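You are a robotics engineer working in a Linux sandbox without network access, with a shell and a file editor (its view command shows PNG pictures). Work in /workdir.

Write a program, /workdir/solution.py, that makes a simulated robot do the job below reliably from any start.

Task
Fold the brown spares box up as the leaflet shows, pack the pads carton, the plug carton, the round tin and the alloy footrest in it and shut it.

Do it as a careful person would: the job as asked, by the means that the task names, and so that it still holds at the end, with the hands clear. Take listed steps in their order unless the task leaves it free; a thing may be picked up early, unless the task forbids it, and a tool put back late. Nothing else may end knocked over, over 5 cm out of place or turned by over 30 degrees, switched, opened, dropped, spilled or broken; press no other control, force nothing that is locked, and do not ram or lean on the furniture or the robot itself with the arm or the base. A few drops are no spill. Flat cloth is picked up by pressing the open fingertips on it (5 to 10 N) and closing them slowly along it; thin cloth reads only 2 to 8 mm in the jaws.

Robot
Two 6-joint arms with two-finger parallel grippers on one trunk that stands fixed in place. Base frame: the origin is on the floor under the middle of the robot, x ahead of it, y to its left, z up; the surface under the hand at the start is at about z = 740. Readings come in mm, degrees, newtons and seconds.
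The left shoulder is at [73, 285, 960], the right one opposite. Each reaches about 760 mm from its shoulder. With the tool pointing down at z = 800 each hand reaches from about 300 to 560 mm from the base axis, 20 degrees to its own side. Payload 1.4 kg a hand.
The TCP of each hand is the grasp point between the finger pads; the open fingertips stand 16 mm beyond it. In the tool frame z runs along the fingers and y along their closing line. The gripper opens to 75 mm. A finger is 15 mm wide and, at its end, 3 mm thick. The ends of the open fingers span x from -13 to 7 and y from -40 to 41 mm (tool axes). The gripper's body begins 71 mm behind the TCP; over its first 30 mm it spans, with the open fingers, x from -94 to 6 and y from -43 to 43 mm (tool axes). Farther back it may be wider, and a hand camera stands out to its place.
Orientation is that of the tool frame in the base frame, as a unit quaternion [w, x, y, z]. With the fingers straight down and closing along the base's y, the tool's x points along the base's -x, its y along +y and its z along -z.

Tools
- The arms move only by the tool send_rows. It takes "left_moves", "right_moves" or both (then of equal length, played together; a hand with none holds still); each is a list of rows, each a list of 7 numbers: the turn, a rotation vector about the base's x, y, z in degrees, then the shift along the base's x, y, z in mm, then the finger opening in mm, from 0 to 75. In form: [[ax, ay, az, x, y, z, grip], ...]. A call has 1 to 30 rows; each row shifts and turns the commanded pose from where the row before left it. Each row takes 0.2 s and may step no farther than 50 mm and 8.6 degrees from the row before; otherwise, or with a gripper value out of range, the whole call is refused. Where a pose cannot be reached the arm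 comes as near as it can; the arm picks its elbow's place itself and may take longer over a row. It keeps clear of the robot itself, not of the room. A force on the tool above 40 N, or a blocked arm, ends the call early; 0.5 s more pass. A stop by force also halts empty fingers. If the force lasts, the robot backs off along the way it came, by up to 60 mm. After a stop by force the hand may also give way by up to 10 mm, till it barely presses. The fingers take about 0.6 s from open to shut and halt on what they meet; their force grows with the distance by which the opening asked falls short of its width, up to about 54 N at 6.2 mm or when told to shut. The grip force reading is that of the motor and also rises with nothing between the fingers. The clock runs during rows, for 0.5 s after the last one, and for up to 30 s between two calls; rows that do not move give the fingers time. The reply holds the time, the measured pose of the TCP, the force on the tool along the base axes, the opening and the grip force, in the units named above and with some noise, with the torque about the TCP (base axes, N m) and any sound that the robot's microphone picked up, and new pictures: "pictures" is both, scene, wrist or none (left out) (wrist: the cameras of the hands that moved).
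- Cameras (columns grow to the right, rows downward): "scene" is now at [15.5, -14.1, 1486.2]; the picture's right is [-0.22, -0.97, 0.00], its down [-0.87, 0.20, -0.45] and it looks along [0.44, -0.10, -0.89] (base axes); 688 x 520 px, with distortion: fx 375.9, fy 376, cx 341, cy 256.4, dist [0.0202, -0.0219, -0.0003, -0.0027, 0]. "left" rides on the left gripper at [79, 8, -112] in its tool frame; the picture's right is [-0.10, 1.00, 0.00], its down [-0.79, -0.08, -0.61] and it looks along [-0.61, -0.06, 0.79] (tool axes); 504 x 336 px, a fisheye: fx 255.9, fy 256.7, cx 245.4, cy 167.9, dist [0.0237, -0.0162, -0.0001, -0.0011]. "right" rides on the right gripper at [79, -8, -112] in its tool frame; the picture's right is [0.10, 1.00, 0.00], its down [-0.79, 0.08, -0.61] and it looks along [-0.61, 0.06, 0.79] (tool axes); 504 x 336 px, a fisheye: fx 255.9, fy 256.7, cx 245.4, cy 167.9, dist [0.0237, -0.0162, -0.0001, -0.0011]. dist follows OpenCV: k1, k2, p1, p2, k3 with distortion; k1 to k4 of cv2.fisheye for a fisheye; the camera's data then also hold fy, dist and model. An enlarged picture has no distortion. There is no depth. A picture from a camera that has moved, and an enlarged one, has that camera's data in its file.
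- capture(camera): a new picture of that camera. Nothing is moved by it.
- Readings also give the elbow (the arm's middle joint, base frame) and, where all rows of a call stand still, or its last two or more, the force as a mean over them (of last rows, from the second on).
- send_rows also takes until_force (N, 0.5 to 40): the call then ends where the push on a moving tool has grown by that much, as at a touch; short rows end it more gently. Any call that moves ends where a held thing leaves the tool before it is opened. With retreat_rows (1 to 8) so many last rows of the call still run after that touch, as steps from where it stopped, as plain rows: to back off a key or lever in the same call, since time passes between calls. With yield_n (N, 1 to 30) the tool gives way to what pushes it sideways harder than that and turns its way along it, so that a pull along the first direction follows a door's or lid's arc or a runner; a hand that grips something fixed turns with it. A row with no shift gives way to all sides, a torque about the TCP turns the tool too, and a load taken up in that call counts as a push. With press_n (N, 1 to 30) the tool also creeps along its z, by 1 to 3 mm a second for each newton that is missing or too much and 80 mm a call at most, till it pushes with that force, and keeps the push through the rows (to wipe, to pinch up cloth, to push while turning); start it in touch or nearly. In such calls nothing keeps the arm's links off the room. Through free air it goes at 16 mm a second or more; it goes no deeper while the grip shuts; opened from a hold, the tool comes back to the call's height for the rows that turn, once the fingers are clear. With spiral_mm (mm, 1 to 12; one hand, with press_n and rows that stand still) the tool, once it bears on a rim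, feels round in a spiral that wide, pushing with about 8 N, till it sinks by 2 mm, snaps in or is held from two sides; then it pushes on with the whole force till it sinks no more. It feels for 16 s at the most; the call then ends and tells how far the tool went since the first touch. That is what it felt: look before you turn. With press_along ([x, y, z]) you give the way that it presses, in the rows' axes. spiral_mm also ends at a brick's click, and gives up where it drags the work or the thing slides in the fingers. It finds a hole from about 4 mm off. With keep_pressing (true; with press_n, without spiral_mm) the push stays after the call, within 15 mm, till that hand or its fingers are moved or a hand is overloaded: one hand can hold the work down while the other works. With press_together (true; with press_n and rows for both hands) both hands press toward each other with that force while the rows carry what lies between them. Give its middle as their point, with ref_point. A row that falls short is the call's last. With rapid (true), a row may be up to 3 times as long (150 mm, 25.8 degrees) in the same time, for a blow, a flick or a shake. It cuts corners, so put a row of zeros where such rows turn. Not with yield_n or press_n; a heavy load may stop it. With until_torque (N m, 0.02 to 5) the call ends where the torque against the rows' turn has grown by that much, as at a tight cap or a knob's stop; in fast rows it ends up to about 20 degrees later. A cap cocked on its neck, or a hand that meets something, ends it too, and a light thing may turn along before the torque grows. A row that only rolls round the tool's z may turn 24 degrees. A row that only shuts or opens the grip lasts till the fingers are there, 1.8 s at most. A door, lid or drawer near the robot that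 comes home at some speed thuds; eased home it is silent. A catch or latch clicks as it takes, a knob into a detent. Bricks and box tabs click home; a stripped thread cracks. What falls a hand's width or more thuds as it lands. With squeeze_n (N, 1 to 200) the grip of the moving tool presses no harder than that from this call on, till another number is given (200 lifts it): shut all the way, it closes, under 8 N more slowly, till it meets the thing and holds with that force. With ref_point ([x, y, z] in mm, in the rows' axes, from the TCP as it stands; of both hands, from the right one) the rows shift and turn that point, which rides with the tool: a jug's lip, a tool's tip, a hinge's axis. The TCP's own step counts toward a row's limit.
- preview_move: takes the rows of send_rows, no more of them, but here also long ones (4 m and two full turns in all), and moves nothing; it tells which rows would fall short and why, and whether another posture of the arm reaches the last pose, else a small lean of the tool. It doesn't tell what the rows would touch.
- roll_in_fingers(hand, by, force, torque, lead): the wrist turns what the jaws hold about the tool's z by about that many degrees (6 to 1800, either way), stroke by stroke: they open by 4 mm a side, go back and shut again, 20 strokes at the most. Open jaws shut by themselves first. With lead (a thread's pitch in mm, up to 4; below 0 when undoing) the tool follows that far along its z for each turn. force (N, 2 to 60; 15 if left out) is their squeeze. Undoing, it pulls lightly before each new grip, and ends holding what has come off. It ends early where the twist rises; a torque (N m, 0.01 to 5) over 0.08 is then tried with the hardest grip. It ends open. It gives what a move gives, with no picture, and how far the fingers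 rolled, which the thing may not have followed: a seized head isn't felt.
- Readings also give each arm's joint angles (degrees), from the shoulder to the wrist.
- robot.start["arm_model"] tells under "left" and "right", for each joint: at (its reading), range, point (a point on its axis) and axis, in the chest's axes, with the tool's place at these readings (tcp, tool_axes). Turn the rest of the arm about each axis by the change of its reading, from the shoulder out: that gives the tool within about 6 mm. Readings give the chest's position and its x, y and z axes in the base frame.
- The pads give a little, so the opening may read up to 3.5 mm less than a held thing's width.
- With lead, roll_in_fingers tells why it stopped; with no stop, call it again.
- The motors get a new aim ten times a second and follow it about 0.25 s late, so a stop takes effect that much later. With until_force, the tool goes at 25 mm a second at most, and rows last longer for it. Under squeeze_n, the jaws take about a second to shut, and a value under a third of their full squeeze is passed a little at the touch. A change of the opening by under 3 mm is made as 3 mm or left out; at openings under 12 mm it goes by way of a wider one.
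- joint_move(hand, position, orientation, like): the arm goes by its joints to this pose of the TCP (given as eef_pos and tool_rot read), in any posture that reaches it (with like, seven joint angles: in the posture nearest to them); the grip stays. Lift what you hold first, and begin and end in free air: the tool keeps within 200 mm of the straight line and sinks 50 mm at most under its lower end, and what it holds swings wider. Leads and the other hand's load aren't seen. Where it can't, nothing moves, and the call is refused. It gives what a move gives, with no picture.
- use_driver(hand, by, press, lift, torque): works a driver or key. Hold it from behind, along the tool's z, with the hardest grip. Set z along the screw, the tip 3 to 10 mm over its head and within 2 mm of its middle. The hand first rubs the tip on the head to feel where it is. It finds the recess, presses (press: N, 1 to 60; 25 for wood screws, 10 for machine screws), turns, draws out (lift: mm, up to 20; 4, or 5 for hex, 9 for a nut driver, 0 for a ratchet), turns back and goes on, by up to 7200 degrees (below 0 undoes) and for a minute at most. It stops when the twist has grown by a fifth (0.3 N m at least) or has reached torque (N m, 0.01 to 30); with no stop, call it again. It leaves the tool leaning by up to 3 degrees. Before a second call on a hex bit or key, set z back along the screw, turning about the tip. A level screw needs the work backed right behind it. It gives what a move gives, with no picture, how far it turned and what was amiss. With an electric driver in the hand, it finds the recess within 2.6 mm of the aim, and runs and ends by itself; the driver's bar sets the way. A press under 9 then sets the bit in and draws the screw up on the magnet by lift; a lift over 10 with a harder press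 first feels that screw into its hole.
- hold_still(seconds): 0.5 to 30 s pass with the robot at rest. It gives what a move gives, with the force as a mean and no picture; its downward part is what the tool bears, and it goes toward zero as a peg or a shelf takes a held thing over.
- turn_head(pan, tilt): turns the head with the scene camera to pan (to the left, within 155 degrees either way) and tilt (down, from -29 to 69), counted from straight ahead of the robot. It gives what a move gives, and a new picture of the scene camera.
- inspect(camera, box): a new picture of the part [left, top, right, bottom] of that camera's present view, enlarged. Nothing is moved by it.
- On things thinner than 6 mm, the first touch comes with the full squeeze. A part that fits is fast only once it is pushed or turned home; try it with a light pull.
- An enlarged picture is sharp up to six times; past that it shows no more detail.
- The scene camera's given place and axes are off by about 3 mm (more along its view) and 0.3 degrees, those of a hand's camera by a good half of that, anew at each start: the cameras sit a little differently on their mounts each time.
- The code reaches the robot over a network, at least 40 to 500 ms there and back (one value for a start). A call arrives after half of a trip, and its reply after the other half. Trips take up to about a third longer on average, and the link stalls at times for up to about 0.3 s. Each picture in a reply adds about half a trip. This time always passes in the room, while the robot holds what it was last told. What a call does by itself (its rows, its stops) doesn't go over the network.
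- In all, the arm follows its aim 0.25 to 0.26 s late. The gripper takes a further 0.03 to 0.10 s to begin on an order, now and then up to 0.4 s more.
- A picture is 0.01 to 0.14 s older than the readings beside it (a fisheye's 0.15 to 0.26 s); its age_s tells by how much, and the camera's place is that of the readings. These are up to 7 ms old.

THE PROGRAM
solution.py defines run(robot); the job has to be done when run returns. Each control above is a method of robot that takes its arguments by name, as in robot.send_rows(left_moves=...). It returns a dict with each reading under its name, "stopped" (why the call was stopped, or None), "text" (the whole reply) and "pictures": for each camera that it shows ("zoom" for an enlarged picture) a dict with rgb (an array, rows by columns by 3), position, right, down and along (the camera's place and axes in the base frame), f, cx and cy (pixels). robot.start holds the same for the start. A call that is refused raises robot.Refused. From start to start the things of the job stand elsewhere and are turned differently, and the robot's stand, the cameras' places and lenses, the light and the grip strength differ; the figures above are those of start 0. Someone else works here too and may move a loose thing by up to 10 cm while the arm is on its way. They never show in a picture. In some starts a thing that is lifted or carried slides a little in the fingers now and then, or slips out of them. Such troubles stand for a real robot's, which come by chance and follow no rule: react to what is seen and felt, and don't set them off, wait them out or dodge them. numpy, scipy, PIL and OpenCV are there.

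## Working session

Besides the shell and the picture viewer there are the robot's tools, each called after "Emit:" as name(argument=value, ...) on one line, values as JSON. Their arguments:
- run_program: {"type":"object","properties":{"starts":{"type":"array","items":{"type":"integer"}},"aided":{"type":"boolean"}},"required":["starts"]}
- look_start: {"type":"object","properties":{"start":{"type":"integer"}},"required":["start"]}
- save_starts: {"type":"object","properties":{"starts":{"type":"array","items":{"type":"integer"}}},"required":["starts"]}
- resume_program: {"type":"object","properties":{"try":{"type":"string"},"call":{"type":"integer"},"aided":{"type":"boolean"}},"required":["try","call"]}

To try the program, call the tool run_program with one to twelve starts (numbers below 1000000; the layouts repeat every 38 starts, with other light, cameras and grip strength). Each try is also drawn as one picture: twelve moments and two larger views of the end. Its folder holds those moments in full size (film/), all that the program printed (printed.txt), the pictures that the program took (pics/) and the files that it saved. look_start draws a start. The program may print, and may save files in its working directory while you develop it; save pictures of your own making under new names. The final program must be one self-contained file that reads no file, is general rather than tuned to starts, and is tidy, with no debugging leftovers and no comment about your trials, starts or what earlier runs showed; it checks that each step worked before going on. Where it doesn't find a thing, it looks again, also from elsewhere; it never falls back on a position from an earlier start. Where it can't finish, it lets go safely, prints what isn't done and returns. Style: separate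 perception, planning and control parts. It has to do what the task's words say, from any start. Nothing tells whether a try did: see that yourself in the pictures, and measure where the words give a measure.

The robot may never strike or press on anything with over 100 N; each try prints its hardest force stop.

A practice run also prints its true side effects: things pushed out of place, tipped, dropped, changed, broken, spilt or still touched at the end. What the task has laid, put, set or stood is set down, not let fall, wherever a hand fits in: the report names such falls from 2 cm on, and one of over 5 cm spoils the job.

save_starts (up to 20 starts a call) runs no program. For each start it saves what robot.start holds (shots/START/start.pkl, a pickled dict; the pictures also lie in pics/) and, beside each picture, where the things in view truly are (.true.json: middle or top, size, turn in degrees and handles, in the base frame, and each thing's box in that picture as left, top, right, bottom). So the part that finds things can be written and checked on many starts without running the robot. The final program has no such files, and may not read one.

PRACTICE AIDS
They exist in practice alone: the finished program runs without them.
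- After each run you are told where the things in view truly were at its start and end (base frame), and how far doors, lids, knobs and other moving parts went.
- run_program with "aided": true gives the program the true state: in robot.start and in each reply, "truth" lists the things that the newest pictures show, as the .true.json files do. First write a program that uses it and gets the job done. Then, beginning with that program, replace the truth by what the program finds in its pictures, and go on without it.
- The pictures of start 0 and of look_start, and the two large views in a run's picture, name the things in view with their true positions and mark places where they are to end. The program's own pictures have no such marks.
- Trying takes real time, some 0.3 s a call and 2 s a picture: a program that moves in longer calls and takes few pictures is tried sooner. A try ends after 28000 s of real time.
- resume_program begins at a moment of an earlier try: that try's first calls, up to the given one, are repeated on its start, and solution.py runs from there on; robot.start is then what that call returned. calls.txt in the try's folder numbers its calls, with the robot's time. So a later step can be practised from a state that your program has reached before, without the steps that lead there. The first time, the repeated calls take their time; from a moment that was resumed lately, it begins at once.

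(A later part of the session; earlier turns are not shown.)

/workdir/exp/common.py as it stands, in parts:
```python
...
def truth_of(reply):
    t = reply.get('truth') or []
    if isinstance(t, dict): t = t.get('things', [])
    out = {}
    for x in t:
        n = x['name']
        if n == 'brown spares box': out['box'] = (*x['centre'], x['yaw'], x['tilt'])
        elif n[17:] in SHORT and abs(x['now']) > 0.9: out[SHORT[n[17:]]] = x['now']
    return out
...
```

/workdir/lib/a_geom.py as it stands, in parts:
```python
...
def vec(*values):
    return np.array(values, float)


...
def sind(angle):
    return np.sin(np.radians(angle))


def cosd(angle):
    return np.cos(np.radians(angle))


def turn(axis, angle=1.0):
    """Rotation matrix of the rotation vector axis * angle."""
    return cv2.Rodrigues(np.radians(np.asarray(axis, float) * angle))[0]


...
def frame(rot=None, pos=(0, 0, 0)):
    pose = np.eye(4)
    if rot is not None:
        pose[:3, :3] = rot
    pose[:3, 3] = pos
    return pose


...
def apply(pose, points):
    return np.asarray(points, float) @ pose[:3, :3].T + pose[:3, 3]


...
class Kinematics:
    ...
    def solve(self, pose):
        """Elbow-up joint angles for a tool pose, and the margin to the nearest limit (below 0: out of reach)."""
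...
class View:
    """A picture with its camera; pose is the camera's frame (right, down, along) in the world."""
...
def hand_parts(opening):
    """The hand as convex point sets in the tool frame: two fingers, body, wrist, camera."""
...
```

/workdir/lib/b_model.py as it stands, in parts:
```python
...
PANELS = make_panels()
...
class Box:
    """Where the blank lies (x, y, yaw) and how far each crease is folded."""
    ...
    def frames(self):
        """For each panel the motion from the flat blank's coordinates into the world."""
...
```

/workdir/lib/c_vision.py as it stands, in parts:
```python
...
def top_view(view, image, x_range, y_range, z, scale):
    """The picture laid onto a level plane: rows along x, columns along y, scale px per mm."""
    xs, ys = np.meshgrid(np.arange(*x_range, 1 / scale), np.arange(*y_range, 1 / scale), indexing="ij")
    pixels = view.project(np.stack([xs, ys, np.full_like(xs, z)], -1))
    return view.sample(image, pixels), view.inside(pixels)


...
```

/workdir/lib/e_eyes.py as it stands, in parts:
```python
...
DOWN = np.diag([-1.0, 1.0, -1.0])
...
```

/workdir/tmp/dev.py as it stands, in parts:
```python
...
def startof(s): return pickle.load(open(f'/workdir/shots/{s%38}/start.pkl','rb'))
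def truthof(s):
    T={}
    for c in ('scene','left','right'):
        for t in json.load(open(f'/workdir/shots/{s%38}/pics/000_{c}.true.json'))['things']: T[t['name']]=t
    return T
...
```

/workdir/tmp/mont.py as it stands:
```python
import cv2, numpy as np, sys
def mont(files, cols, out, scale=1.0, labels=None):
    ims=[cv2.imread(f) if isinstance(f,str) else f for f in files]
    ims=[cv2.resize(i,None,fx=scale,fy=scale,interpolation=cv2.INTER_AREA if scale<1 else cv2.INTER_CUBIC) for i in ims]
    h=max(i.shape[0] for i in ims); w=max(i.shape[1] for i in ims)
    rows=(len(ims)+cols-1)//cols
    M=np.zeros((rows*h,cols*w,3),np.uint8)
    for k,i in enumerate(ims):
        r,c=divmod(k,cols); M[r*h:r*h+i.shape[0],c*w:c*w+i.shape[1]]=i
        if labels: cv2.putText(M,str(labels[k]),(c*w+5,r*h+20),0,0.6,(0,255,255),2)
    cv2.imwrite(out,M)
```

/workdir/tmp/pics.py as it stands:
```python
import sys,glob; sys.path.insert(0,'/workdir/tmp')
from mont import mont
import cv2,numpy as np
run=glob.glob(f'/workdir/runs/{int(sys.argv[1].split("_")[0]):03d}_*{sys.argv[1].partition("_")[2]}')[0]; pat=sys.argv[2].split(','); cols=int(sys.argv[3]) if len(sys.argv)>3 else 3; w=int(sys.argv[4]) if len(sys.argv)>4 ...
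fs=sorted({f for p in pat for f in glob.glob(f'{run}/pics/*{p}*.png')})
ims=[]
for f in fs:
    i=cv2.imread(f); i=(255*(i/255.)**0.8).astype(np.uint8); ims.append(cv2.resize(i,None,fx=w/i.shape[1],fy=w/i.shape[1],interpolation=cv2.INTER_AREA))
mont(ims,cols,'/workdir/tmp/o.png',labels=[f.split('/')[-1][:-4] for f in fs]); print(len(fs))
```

View /workdir/start0/pics/000_scene.png

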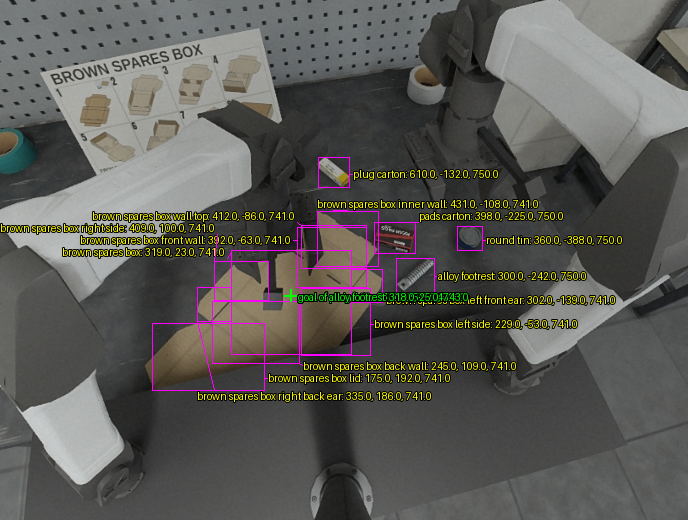

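```bash
cd /workdir; ls runs/001*/pics runs/002*/pics 2>/dev/null | head -40; ls tmp; cat runs/014_start31/log.txt | cut -c1-200 | head -40
```

```text
an3.py
an_cal.py
an_cal2.py
build.sh
cal.pkl
dev.py
fake.py
hv.py
kin.py
m0.png
m1.png
m31.png
m35.png
mont.py
o.png
ortho.py
pics.py
viz.py
look left True n 84 sup 1.00 miss [ 7.8  0.2  0.5 -0.3 -0.6  0.6] box 374.7 93.9 -5.2 {'far': np.float64(29.6)}
[115.9] down g 68.9 gF 0.1 rot [ 0.1  0.4 -0.3] l tip [-11.1  -0.4   2.5] off [-3.1 -0.4 -0.5] F [-0.7  0.3 11.7] (373 85 741 -5 0) far=28.7 
[117.8] shut g 48.8 gF 0.9 rot [-0.6 -0.4 -0.2] l tip [-5.2 -2.5  2. ] off [ 2.2 -2.5 -1. ] F [ 7.5 -3.6 11.3] (372 85 741 -6 0) far=29.5 
[120.5] lever g 41.0 gF 8.5 rot [-0.9 -1.1 -0.4] l tip [-3.7 -1.7  3.7] off [ 1.6 -1.7 -2. ] F [-0.1  0.1 13.5] (371 85 741 -6 0) far=78.1 
[122.6] back g 37.4 gF 12.0 rot [ 0.1 -3.6 -0.8] l tip [13.  -2.1  7. ] off [15.3 -2.1  3.6] F [-2.6  1.2 12.2] (381 85 741 -7 0) far=42.8 
[123.9] open g 60.3 gF 0.0 rot [-0.6 -2.4 -0.8] l tip [ 3.1 -3.   3. ] off [11.3 -3.   0. ] F [-7.8  2.6  7.5] (380 85 741 -7 0) far=38.6 
[127.1] pinched g 2.2 gF 41.7 rot [ 0.4  1.5 -0.4] l tip [-4.5  0.4 16.6] off [-5.6  1.9 -4.8] F [-0.2  1.4 -4. ] (366 91 746 -6 2) far=82.7 
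[129.8] over 45 g 2.2 gF 41.6 rot [1.2 1.7 0.4] l tip [-23.2   5.4   6.6] off [-9.1  6.9 -8.9] F [-3.4  1.4 11.8] (354 94 741 -6 0) far=133.1 near=1.2 
[132.3] back g 2.2 gF 41.9 rot [-0.4 -2.4  0.2] l tip [11.  -3.4 23.4] off [ 9.9 -1.9  2. ] F [-8.5  2.8  0.7] (381 82 751 -5 4) far=86.0 back=1.4 near=1.1 
[133.8] open g 40.0 gF 0.1 rot [-0.1 -0.1  0.2] l tip [-6.4  0.4 13.6] off [-0.4  0.4  1.6] F [-12.    5.1   0.6] (370 85 742 -6 0) far=69.7 near=1.1 
[136.9] pinched g 2.0 gF 59.5 rot [ 0.3  0.8 -0.1] l tip [-2.4  0.7 14.9] off [-3.5  2.2 -6.5] F [-0.7  0.6 -3.6] (369 86 748 -6 3) far=82.9 near=1.1 near_back=1.1 
[139.7] over 45 g 3.1 gF 60.4 rot [ 1.2  6.1 -0.5] l tip [-31.9   6.1   4.3] off [-17.7   7.6 -11.2] F [ 0.5  0.9 25.2] (340 95 741 -6 0) far=124.1 near=1.0 near_back=1.0 
[155.5] waited g 2.3 gF 60.0 rot [ 1.1  4.5 -0.6] l tip [-30.9   4.8   5.2] off [-16.8   6.3 -10.4] F [-4.   3.2 21.4] (341 94 741 -7 0) far=126.6 near=1.0 near_back=1.0 
[158.0] back g 2.0 gF 60.5 rot [-0.5 -2.1  0.3] l tip [10.9 -3.3 22.7] off [ 9.9 -1.8  1.3] F [-8.3  3.   1.2] (381 79 753 -5 4) far=84.9 back=1.0 near_back=1.2 
[159.5] open g 39.8 gF 0.2 rot [-0.2 -0.1 -0.1] l tip [-5.4  0.  13.6] off [0.5 0.  1.6] F [-10.    4.7   1.6] (371 82 742 -6 0) far=72.0 
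[162.5] pinched g 2.0 gF 59.6 rot [ 0.3  0.8 -0.1] l tip [-1.6  0.3 15.7] off [-2.6  1.8 -5.7] F [ 0.3  0.4 -4.3] (369 83 748 -6 3) far=82.8 near_back=1.1 
[165.9] over 62 g 5.2 gF 60.2 rot [ 0.9  2.3 -0.8] l tip [-26.3   2.    6.1] off [-8.6  3.5 -4.7] F [-4.8  3.2 24.5] (345 89 741 -7 0) far=141.9 far_back=-14.4 far_front=-14.4 near_back=1.1 
[168.8] back g 2.0 gF 59.9 rot [-0.9 -2.4  0.2] l tip [11.6 -3.2 22.8] off [10.5 -1.7  1.4] F [-8.2  3.   0.7] (381 77 753 -5 4) far=85.1 far_back=-1.9 far_front=-2.0 near_back=1.2 
[170.2] open g 39.8 gF 0.1 rot [-0.2 -0.1  0. ] l tip [-7.1 -0.1 12.9] off [-1.2 -0.1  0.9] F [-10.3   4.8   2. ] (373 80 742 -5 0) far=77.4 far_back=-1.9 far_front=-2.0 
[173.1] pinched g 2.0 gF 59.7 rot [-0.1  0.2 -0.1] l tip [ 0.8 -1.6 17. ] off [-0.2 -0.1 -4.4] F [ 3.8 -1.7 -3.3] (372 80 749 -6 3) far=83.3 far_back=-1.9 far_front=-2.0 near_back=1.1 
[176.5] over 68 g 12.2 gF 60.3 rot [ 1.4  1.5 -0.7] l tip [-26.4   2.5  10.3] off [-7.8  4.   1.4] F [-5.6  1.9 28.9] (344 88 742 -7 0) far=140.4 far_back=-14.6 far_front=-14.6 near_back=1.1 
[180.3] back g 2.0 gF 60.0 rot [-0.2 -0.6  0.1] l tip [ 2.5 -0.3 22.3] off [1.5 1.2 0.9] F [-10.3   5.    1.7] (373 80 753 -5 4) far=83.7 far_back=-3.8 back=1.0 far_front=-3.8 near_back=1.2 
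[181.8] open g 40.3 gF 0.1 rot [-0.1  0.  -0.2] l tip [-6.3 -0.5 15.1] off [-0.2 -0.5  3.1] F [-10.5   4.5   2.1] (372 80 742 -5 0) far=79.7 far_back=-3.8 far_front=-3.8 
CHECKPOINT over 87
```

```bash
cd /workdir; ls pics | head; ls runs/00[1-4]*; ls runs/003*/pics | head -20; find . -name "*zoom*.png" | head -30
```

```text
runs/003_start7:
calls.txt
film
film.png
pics
printed.txt
solution.py

runs/004_start7:
calls.txt
film
film.png
pics
printed.txt
solution.py
000_left.json
000_left.png
000_right.json
000_right.png
000_scene.json
000_scene.png
001_left.json
001_left.png
001_right.json
001_right.png
001_scene.json
001_scene.png
002_scene.json
002_scene.png
003_zoom.json
003_zoom.png
004_zoom.json
004_zoom.png
005_zoom.json
005_zoom.png
./runs/013_start31/pics/103_zoom.png
./runs/013_start31/pics/109_zoom.png
./runs/013_start31/pics/097_zoom.png
./runs/013_start31/pics/121_zoom.png
./runs/012_start31/pics/055_zoom.png
./runs/009_start31/pics/044_zoom.png
./runs/009_start31/pics/073_zoom.png
./runs/009_start31/pics/040_zoom.png
./runs/009_start31/pics/069_zoom.png
./runs/009_start31/pics/055_zoom.png
./runs/009_start31/pics/058_zoom.png
./runs/009_start31/pics/003_zoom.png
./runs/005_start7/pics/021_zoom.png
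./runs/005_start7/pics/023_zoom.png
./runs/005_start7/pics/018_zoom.png
./runs/005_start7/pics/016_zoom.png
./runs/005_start7/pics/028_zoom.png
./runs/005_start7/pics/026_zoom.png
./runs/014_start31/pics/115_zoom.png
./runs/008_start31/pics/055_zoom.png
./runs/008_start31/pics/038_zoom.png
./runs/008_start31/pics/003_zoom.png
./runs/006_start35/pics/005_zoom.png
./runs/006_start31/pics/005_zoom.png
./runs/003_start7/pics/011_zoom.png
./runs/003_start7/pics/004_zoom.png
./runs/003_start7/pics/005_zoom.png
./runs/003_start7/pics/007_zoom.png
./runs/003_start7/pics/009_zoom.png
./runs/003_start7/pics/006_zoom.png
```

```bash
cd /workdir; python3 tmp/pics.py 3 zoom 3 460
```

```text
8
```

View /workdir/tmp/o.png

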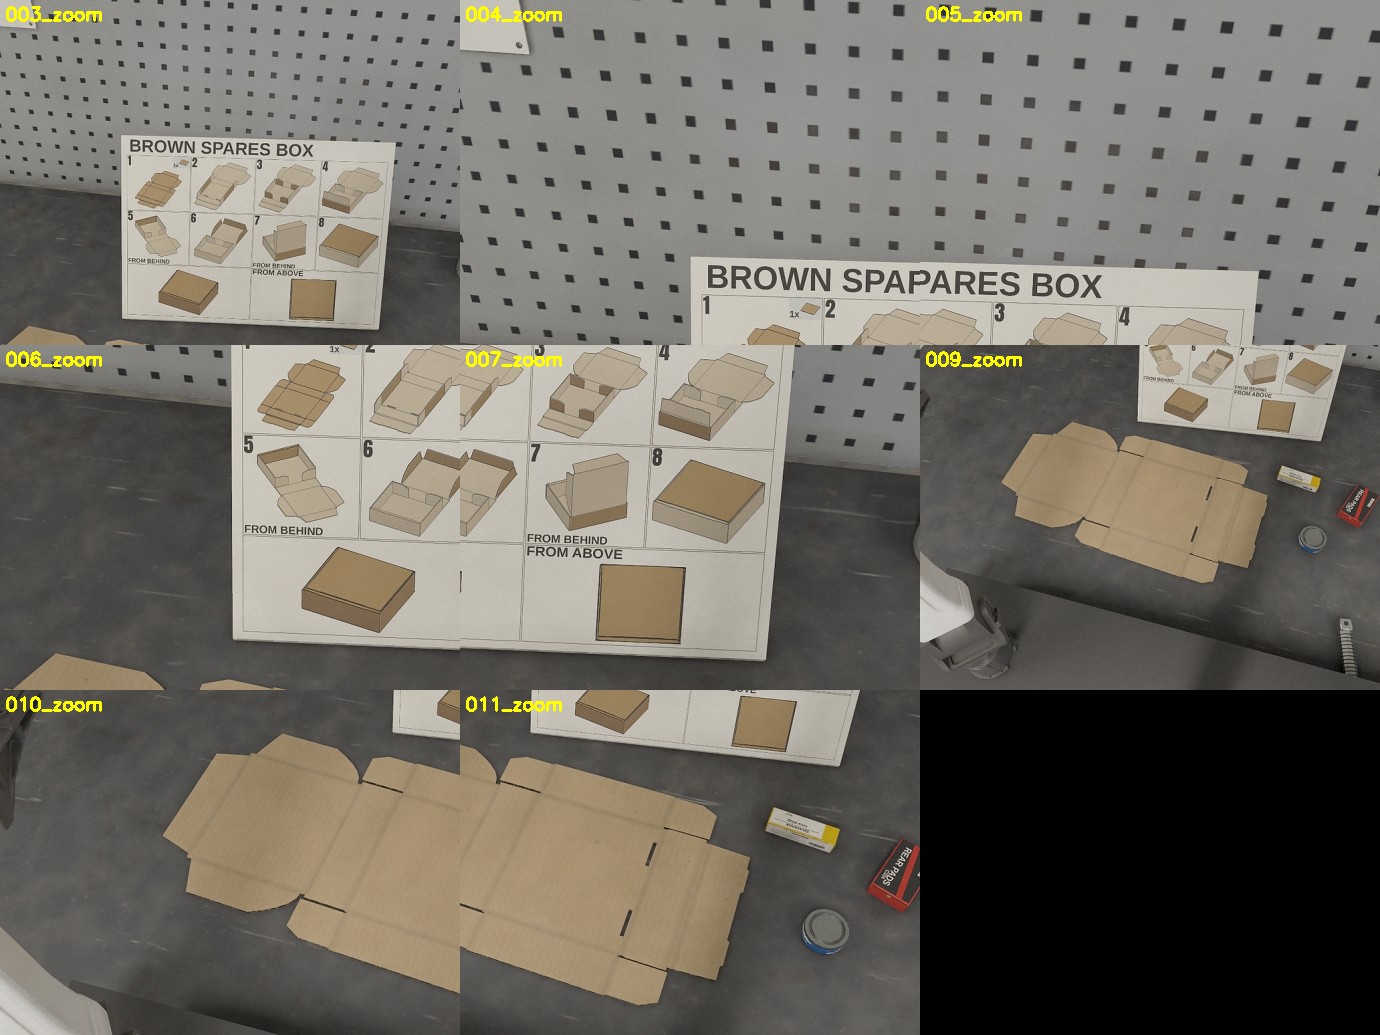

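```bash
cd /workdir; python3 - <<'E'
import sys; sys.path.insert(0,'tmp')
from dev import *
ims=[]
for s in range(38):
    T=truthof(s); b=T['brown spares box']; box=Box(*b['centre'][:2],b['yaw'])
    im=np.full((200,300,3),50,np.uint8); P=lambda p:(int(150-(p[1]-100)/5),int(200-p[0]/5))
    for n,p in PANELS.items():
        o=apply(box.pose,np.c_[p.outline,np.zeros(len(p.outline))]); cv2.fillPoly(im,[np.array([P(q) for q in o])],(100,150,190))
    for n,t in T.items():
        if n.startswith('brown') or n.startswith('goal') or 'centre' not in t or 'size' not in t: continue
        c=t['centre']; sz=t['size']
        if c[2]>1100 or max(sz[:2])>700: continue
        o=np.array([(a*sz[0]/2,bb*sz[1]/2,0) for a,bb in ((1,1),(1,-1),(-1,-1),(-1,1))])@turn(Z,t.get('yaw',0)).T+c
        col={'pads carton':(0,0,255),'plug carton':(0,255,255),'round tin':(255,150,0),'alloy footrest':(255,255,255)}.get(n,(0,200,0))
        cv2.polylines(im,[np.array([P(q) for q in o])],True,col,1)
    for sy in (300,-300):
        cv2.circle(im,P((60,sy)),96,(90,90,90),1); cv2.circle(im,P((60,sy)),4,(200,200,200),-1)
    cv2.line(im,P((200,900)),P((200,-700)),(80,80,80),1)
    cv2.putText(im,f"{s}: {b['centre'][0]:.0f},{b['centre'][1]:.0f},{b['yaw']:.0f}",(3,12),0,0.42,(255,255,255),1)
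    ims.append(im)
mont(ims,6,'tmp/o.png')
print(sorted({n for s in range(38) for n in truthof(s) if not n.startswith('brown')}))
E
```

```text
['alloy footrest', 'leaflet', 'pads carton', 'plug carton', 'round tin']
```

View /workdir/tmp/o.png

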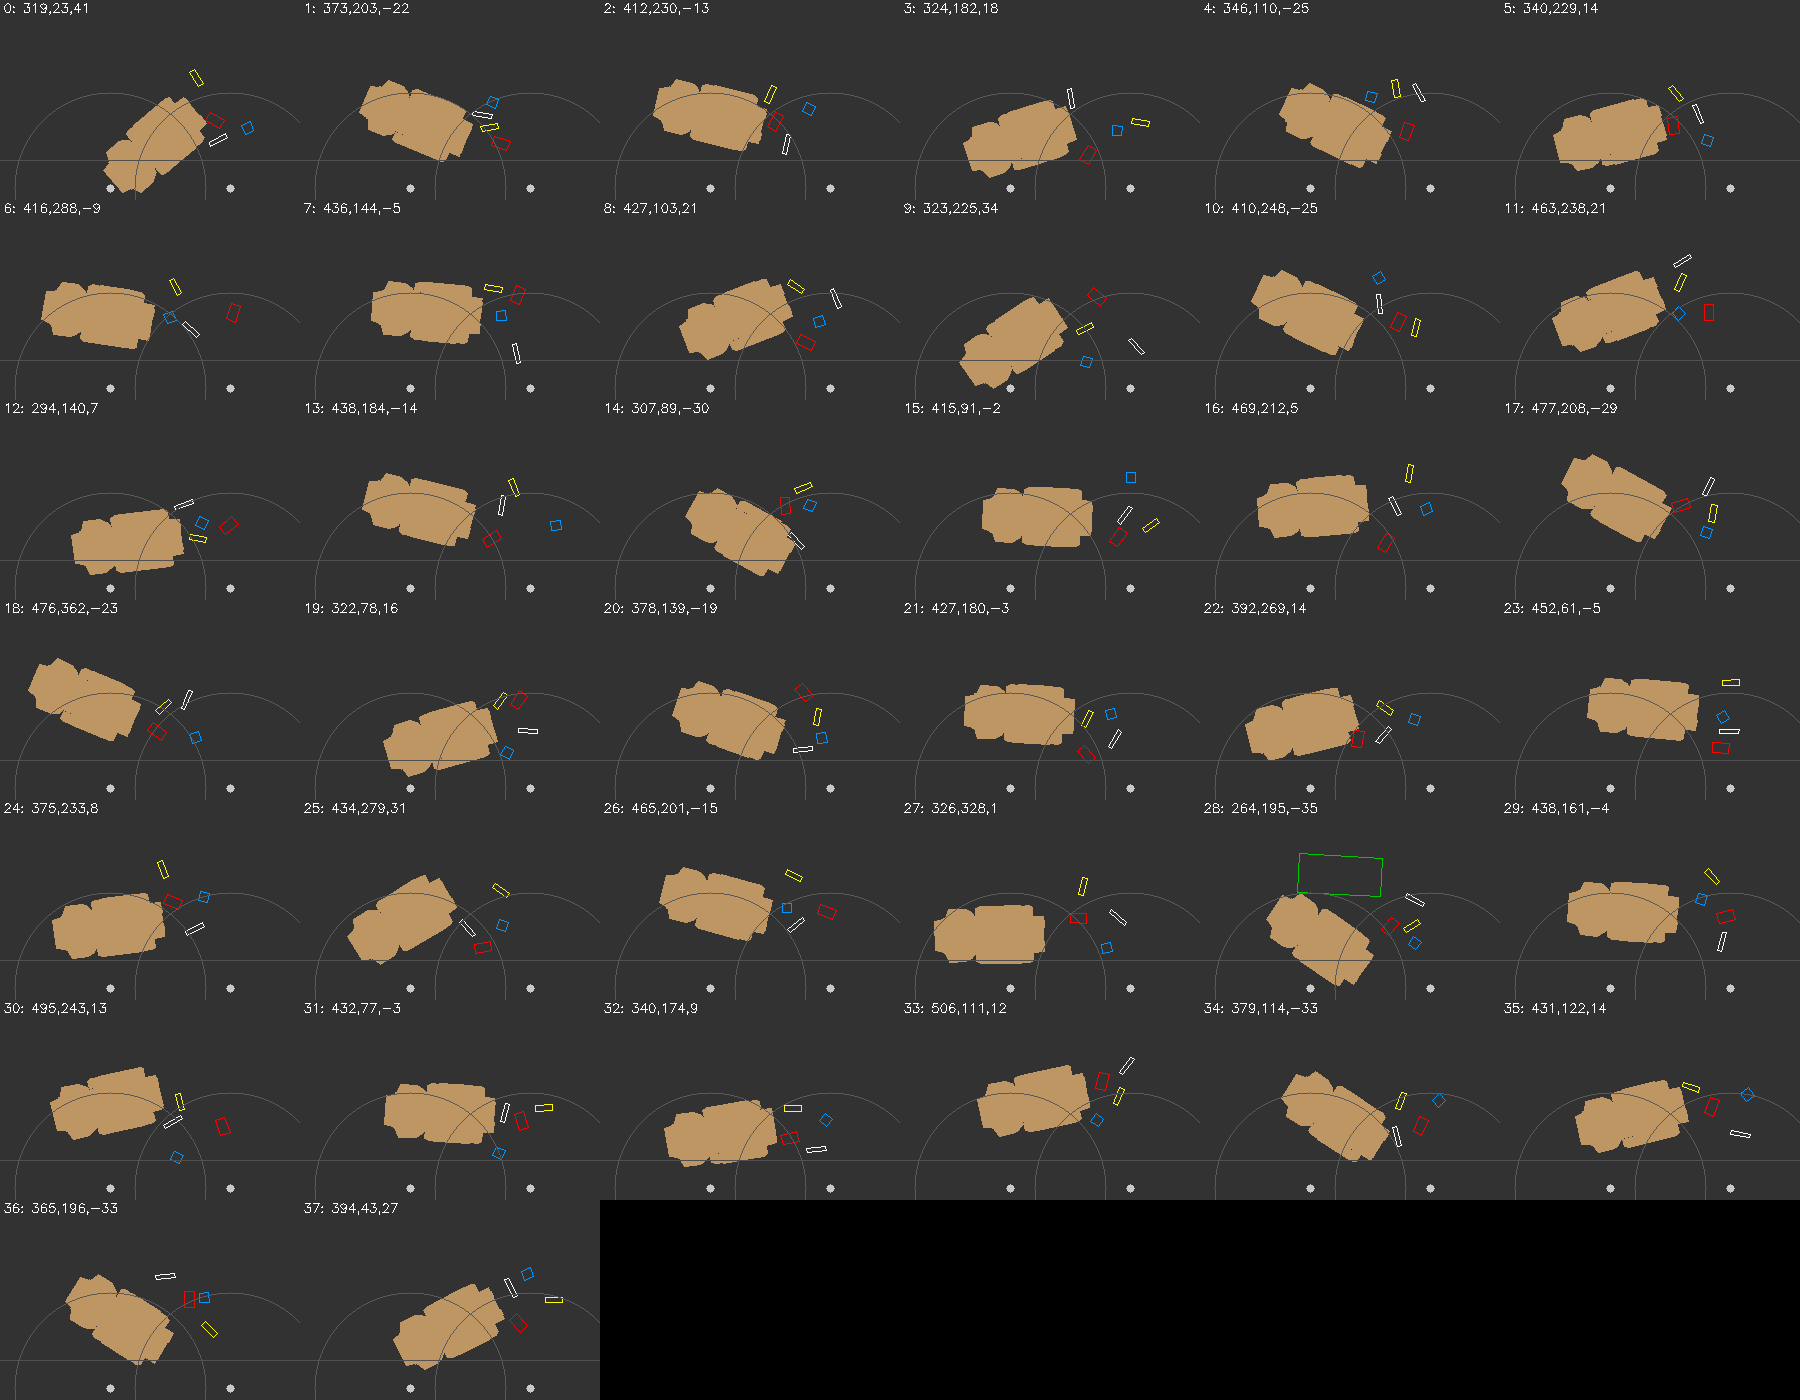

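```bash
cd /workdir; python3 - <<'E'
import sys; sys.path.insert(0,'tmp')
from dev import *
ims=[]
for s in range(38):
    v=View(startof(s)['pictures']['scene'])
    im,ok=top_view(v,v.rgb,(120,900),(-700,800),740,0.2)
    im=(255*(im/255.)**0.7).astype(np.uint8); im[~ok]=0
    im=im[::-1,::-1,::-1].copy()
    P=lambda p:(int((800-p[1])*.2),int((900-p[0])*.2))
    box=Box(385,150,0)
    o=apply(box.pose,[(-144,-200,0),(144,-200,0),(144,346,0),(-144,346,0)]); cv2.polylines(im,[np.array([P(q) for q in o])],True,(0,255,0),1)
    cv2.putText(im,str(s),(3,12),0,0.42,(0,255,255),1)
    ims.append(im)
mont(ims,6,'tmp/o.png')
E
```

```text
(no output)
```

View /workdir/tmp/o.png

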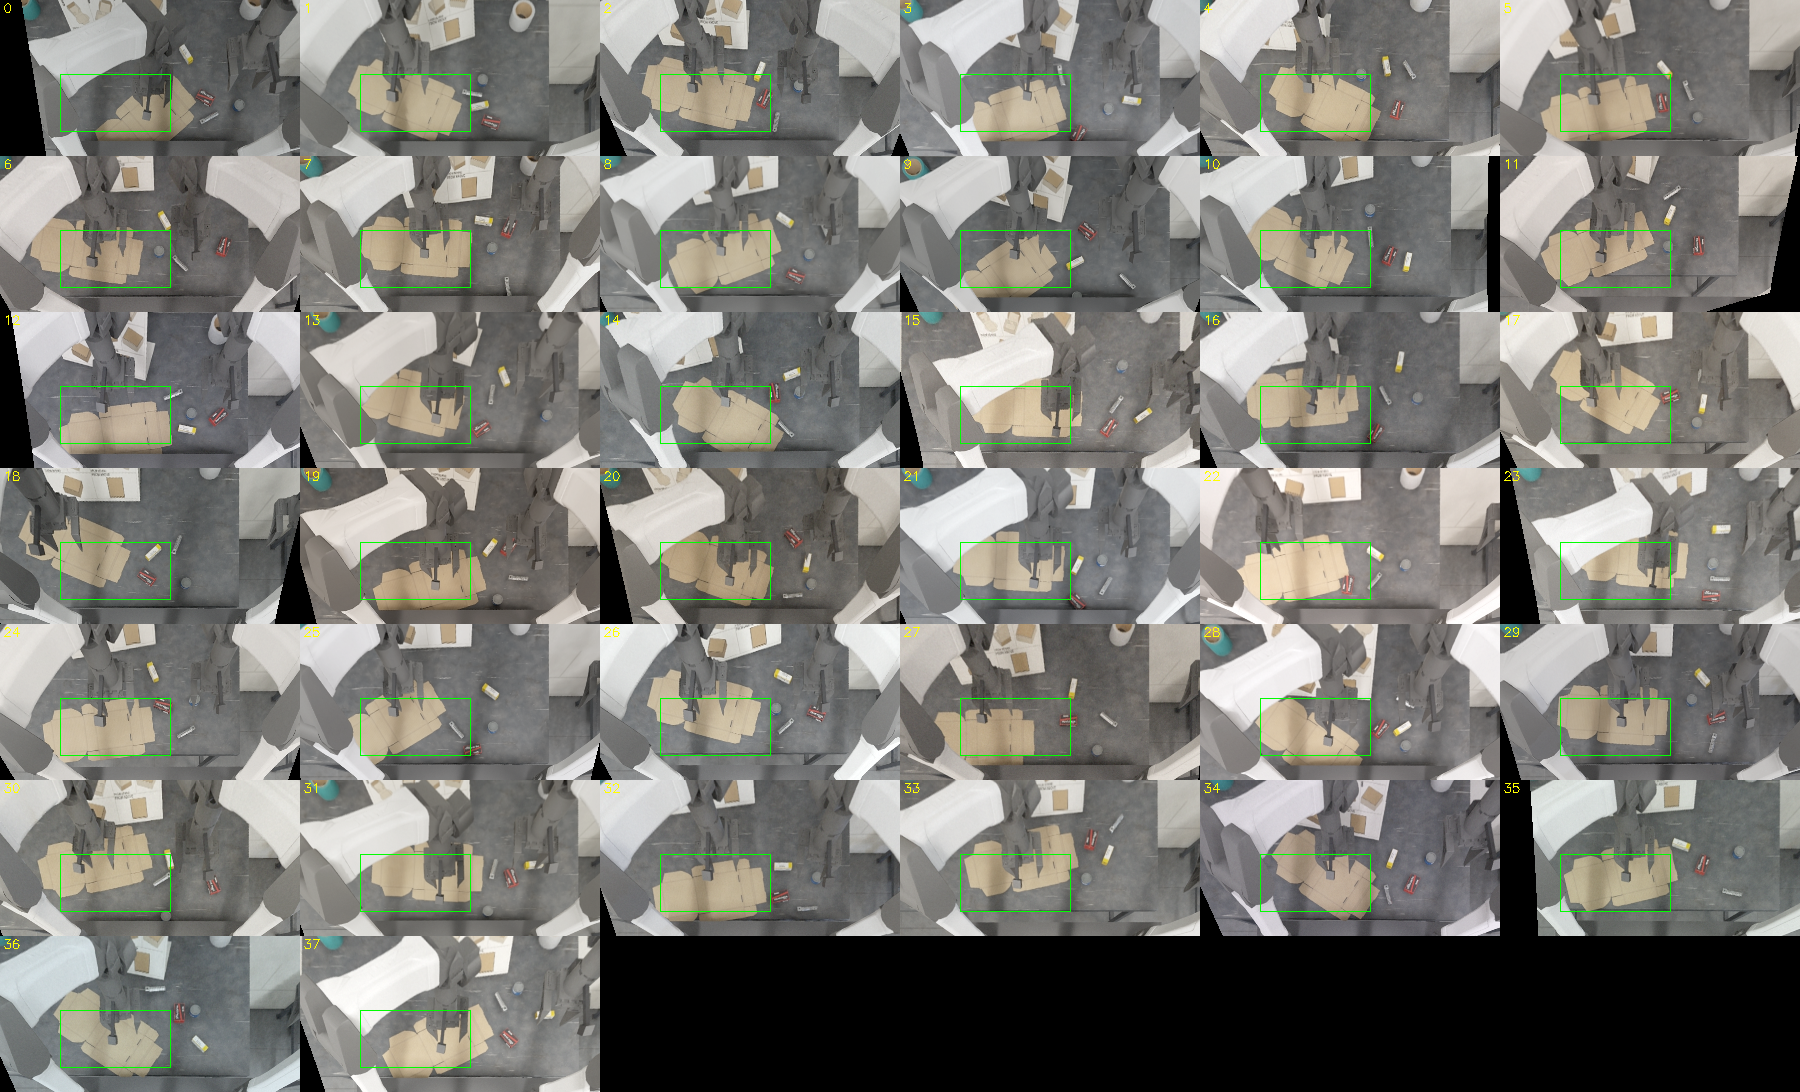

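```bash
cd /workdir; python3 - <<'E'
import sys; sys.path.insert(0,'tmp')
from dev import *
T=truthof(31)
for n in ('brown spares box','brown spares box lid flap','brown spares box inner wall','alloy footrest','round tin'): print(T[n])
from viz import *
print(L.kin.limits)
def crease(box, name, along):
    p = PANELS[name]; side = np.cross(Z, p.outward)
    return box.frames()[p.parent] @ frame(np.c_[p.outward, side, Z], p.hinge * (1, 1, 0) + np.abs(side) * along)
def jaw(C, sense, lean, tilt, u, z, at):
    rot = turn(Y, -lean) @ turn(Z, -90 * sense) @ DOWN @ turn(Y,tilt)
    return C @ frame(rot, vec(u, 0, z) - rot @ vec(*at))
def rng(a,C,sense,tilt):
    ok=[]
    for lean in range(-30,72,2):
        P=jaw(C,sense,lean,tilt,-18*sind(lean),1.4+18*cosd(lean),(1.5,0,16))
        low=min(apply(P,h)[:,2].min() for h in hand_parts(3)[2:])
        ok.append(a.kin.solve(P)[1]>3 and low>748)
    ok=np.array(ok); ls=np.arange(-30,72,2)
    if not ok[15]: return None
    i=j=15
    while i>0 and ok[i-1]: i-=1
    while j<len(ok)-1 and ok[j+1]: j+=1
    return ls[i],ls[j]
for name,alongs in (('near',(0,)),('far',(0,)),('near_wing',(235,)),('far_wing',(235,)),('flap',(0,)),('inner',(0,))):
  for x in (330,390):
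    for y in (50,130,210):
        out=[]
        for a in (L,R):
          for sense in (1,-1):
            best=None
            for tilt in (-30,-15,0,15,30):
                r=rng(a,crease(Box(x,y,0),name,alongs[0]),sense,tilt)
                if r and (best is None or r[1]+0.1*-r[0]-0.05*abs(tilt)>best[0]): best=(r[1]-0.1*r[0]-0.05*abs(tilt),tilt,r)
            r0=rng(a,crease(Box(x,y,0),name,alongs[0]),sense,0)
            if best: out.append(f"{a.name[0]}{sense:+d} t{best[1]} {best[2][0]}..{best[2][1]} (t0 {'%d..%d'%r0 if r0 else '-'})")
        print(name,x,y,' | '.join(out))
E
```

```text
{'name': 'brown spares box', 'centre': [432.0, 77.0, 741.0], 'size': [183.0, 173.0, 3.0], 'yaw': -3.0, 'tilt': 0, 'foot_top_z': [740.0, 743.0], 'box': [346, 81, 456, 184]}Traceback (most recent call last):
  File "<stdin>", line 4, in <module>
KeyError: 'brown spares box lid flap'
```

```bash
cd /workdir; cat > tmp/reach.py <<'E'
import sys; sys.path.insert(0,'tmp')
from viz import *
def crease(box, name, along):
    p = PANELS[name]; side = np.cross(Z, p.outward)
    return box.frames()[p.parent] @ frame(np.c_[p.outward, side, Z], p.hinge * (1, 1, 0) + np.abs(side) * along)
def jaw(C, sense, lean, tilt, u, z, at):
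    rot = turn(Y, -lean) @ turn(Z, -90 * sense) @ DOWN @ turn(Y,tilt)
    return C @ frame(rot, vec(u, 0, z) - rot @ vec(*at))
def rng(a,C,sense,tilt):
    ok=[]
    for lean in range(-30,72,2):
        P=jaw(C,sense,lean,tilt,-18*sind(lean),1.4+18*cosd(lean),(1.5,0,16))
        low=min(apply(P,h)[:,2].min() for h in hand_parts(3)[2:])
        ok.append(a.kin.solve(P)[1]>3 and low>748)
    ok=np.array(ok); ls=np.arange(-30,72,2)
    if not ok[15]: return None
    i=j=15
    while i>0 and ok[i-1]: i-=1
    while j<len(ok)-1 and ok[j+1]: j+=1
    return ls[i],ls[j]
if __name__=='__main__':
 T=truthof(31)
 for n in T:
    if 'flap' in n or 'inner' in n or 'tin' in n or 'foot' in n: print(T[n])
 print(L.kin.limits.T)
 for name,alongs in (('near',(0,)),('far',(0,)),('near_wing',(235,)),('far_wing',(235,)),('flap',(0,)),('inner',(0,))):
  for x in (330,390):
    for y in (50,130,210):
        out=[]
        for a in (L,R):
          for sense in (1,-1):
            best=None
            for tilt in (-30,-15,0,15,30):
                r=rng(a,crease(Box(x,y,0),name,alongs[0]),sense,tilt)
                if r and (best is None or r[1]+0.1*-r[0]-0.05*abs(tilt)>best[0]): best=(r[1]-0.1*r[0]-0.05*abs(tilt),tilt,r)
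            r0=rng(a,crease(Box(x,y,0),name,alongs[0]),sense,0)
            if best: out.append(f"{a.name[0]}{sense:+d} t{best[1]} {best[2][0]}..{best[2][1]} ({'%d..%d'%r0 if r0 else '-'})")
        print(name,x,y,' | '.join(out))
E
python3 tmp/reach.py
```

```text
{'name': 'round tin', 'centre': [233.0, -145.0, 750.0], 'size': [48.0, 48.0, 20.0], 'yaw': 157.0, 'tilt': 0, 'foot_top_z': [740.0, 760.0], 'box': [289, -19, 335, 24]}
{'name': 'alloy footrest', 'centre': [436.0, -174.0, 750.0], 'size': [96.0, 20.0, 20.0], 'yaw': -15.0, 'tilt': 0, 'foot_top_z': [740.0, 760.0], 'box': [256, 105, 293, 165]}
{'name': 'brown spares box inner wall', 'centre': [423.0, -95.0, 741.0], 'handles': [[422.0, -113.0, 741.0]], 'moves': 'turns', 'axis': [-1.0, 0.05, 0.0], 'pivot': [424.0, -69.0, 741.0], 'now': -0.0, 'shut_open': [90.0, 0.0], 'box': [293, 74, 355, 173]}
[[-148.  -88.    2.  -88.    2. -118.]
 [ 173.  118.  175.   88.  178.  118.]]
near 330 50 l-1 t-15 -30..54 (-30..46) | r+1 t-30 -30..54 (-30..34)
near 330 130 l+1 t15 0..50 (-) | l-1 t-15 -30..56 (-30..52) | r+1 t-30 -30..54 (-30..10)
near 330 210 l+1 t0 -16..58 (-16..58) | l-1 t0 -30..56 (-30..56) | r+1 t-30 -30..34 (-)
near 390 50 l-1 t-30 -30..52 (-30..36) | r+1 t-30 -30..50 (-30..22)
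near 390 130 l+1 t15 -30..50 (-) | l-1 t-30 -30..52 (-30..42) | r+1 t-30 -30..40 (-)
near 390 210 l+1 t15 -28..50 (-28..48) | l-1 t-30 -26..50 (-30..46) | r+1 t-30 -30..18 (-)
far 330 50 l+1 t0 -14..58 (-14..58) | l-1 t30 -30..32 (-) | r-1 t-15 -10..56 (-)
far 330 130 l+1 t0 -22..58 (-22..58) | l-1 t0 -26..58 (-26..58) | r-1 t-30 -10..54 (-)
far 330 210 l+1 t0 -26..58 (-26..58) | l-1 t-15 -24..56 (-28..54)
far 390 50 l+1 t0 -2..58 (-2..58) | l-1 t15 -20..50 (-) | r-1 t-30 -8..54 (-)
far 390 130 l+1 t0 -12..58 (-12..58) | l-1 t0 -16..58 (-16..58)
far 390 210 l+1 t0 -16..58 (-16..58) | l-1 t0 -18..58 (-18..58)
near_wing 330 50 l+1 t0 -16..58 (-16..58) | l-1 t0 -18..58 (-18..58) | r+1 t-30 -30..0 (-)
near_wing 330 130 l+1 t0 -28..56 (-28..56) | l-1 t0 -16..58 (-16..58)
near_wing 330 210 l+1 t-15 -30..56 (-30..52) | l-1 t15 -16..50 (-)
near_wing 390 50 l+1 t0 -28..48 (-28..48) | l-1 t0 -30..46 (-30..46)
near_wing 390 130 l+1 t-15 -28..48 (-30..46) | l-1 t15 -30..50 (-28..48)
near_wing 390 210 l+1 t-30 -30..50 (-30..42) | l-1 t15 -30..50 (-8..46)
far_wing 330 50 l+1 t0 -28..54 (-28..54) | l-1 t0 -28..54 (-28..54)
far_wing 330 130 l+1 t-15 -26..56 (-28..54) | l-1 t0 -28..58 (-28..58)
far_wing 330 210 l+1 t0 -28..58 (-28..58) | l-1 t0 -24..58 (-24..58)
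far_wing 390 50 l+1 t0 -20..58 (-20..58) | l-1 t0 -20..58 (-20..58)
far_wing 390 130 l+1 t0 -20..58 (-20..58) | l-1 t0 -18..58 (-18..58)
far_wing 390 210 l+1 t0 -18..58 (-18..58) | l-1 t0 -14..58 (-14..58)
flap 330 50 l+1 t0 -30..58 (-30..58)
flap 330 130 l+1 t0 -30..58 (-30..58)
flap 330 210 l+1 t0 -30..58 (-30..58)
flap 390 50 l+1 t0 -30..58 (-30..58)
flap 390 130 l+1 t0 -30..58 (-30..58)
flap 390 210 l+1 t0 -30..58 (-30..58)
inner 330 50 l+1 t30 -30..32 (-) | l-1 t0 -4..58 (-4..58) | r-1 t-30 -30..54 (-30..40)
inner 330 130 l-1 t0 -20..58 (-20..58) | r-1 t-30 -30..44 (-30..26)
inner 330 210 l-1 t0 -30..58 (-30..58) | r+1 t30 -30..32 (-) | r-1 t-30 -30..30 (-30..12)
inner 390 50 l-1 t-15 -6..56 (-) | r-1 t-30 -30..54 (-30..32)
inner 390 130 l-1 t0 -10..58 (-10..58) | r-1 t-30 -30..42 (-30..18)
inner 390 210 l-1 t0 -26..58 (-26..58) | r-1 t-30 -30..24 (-30..0)
```

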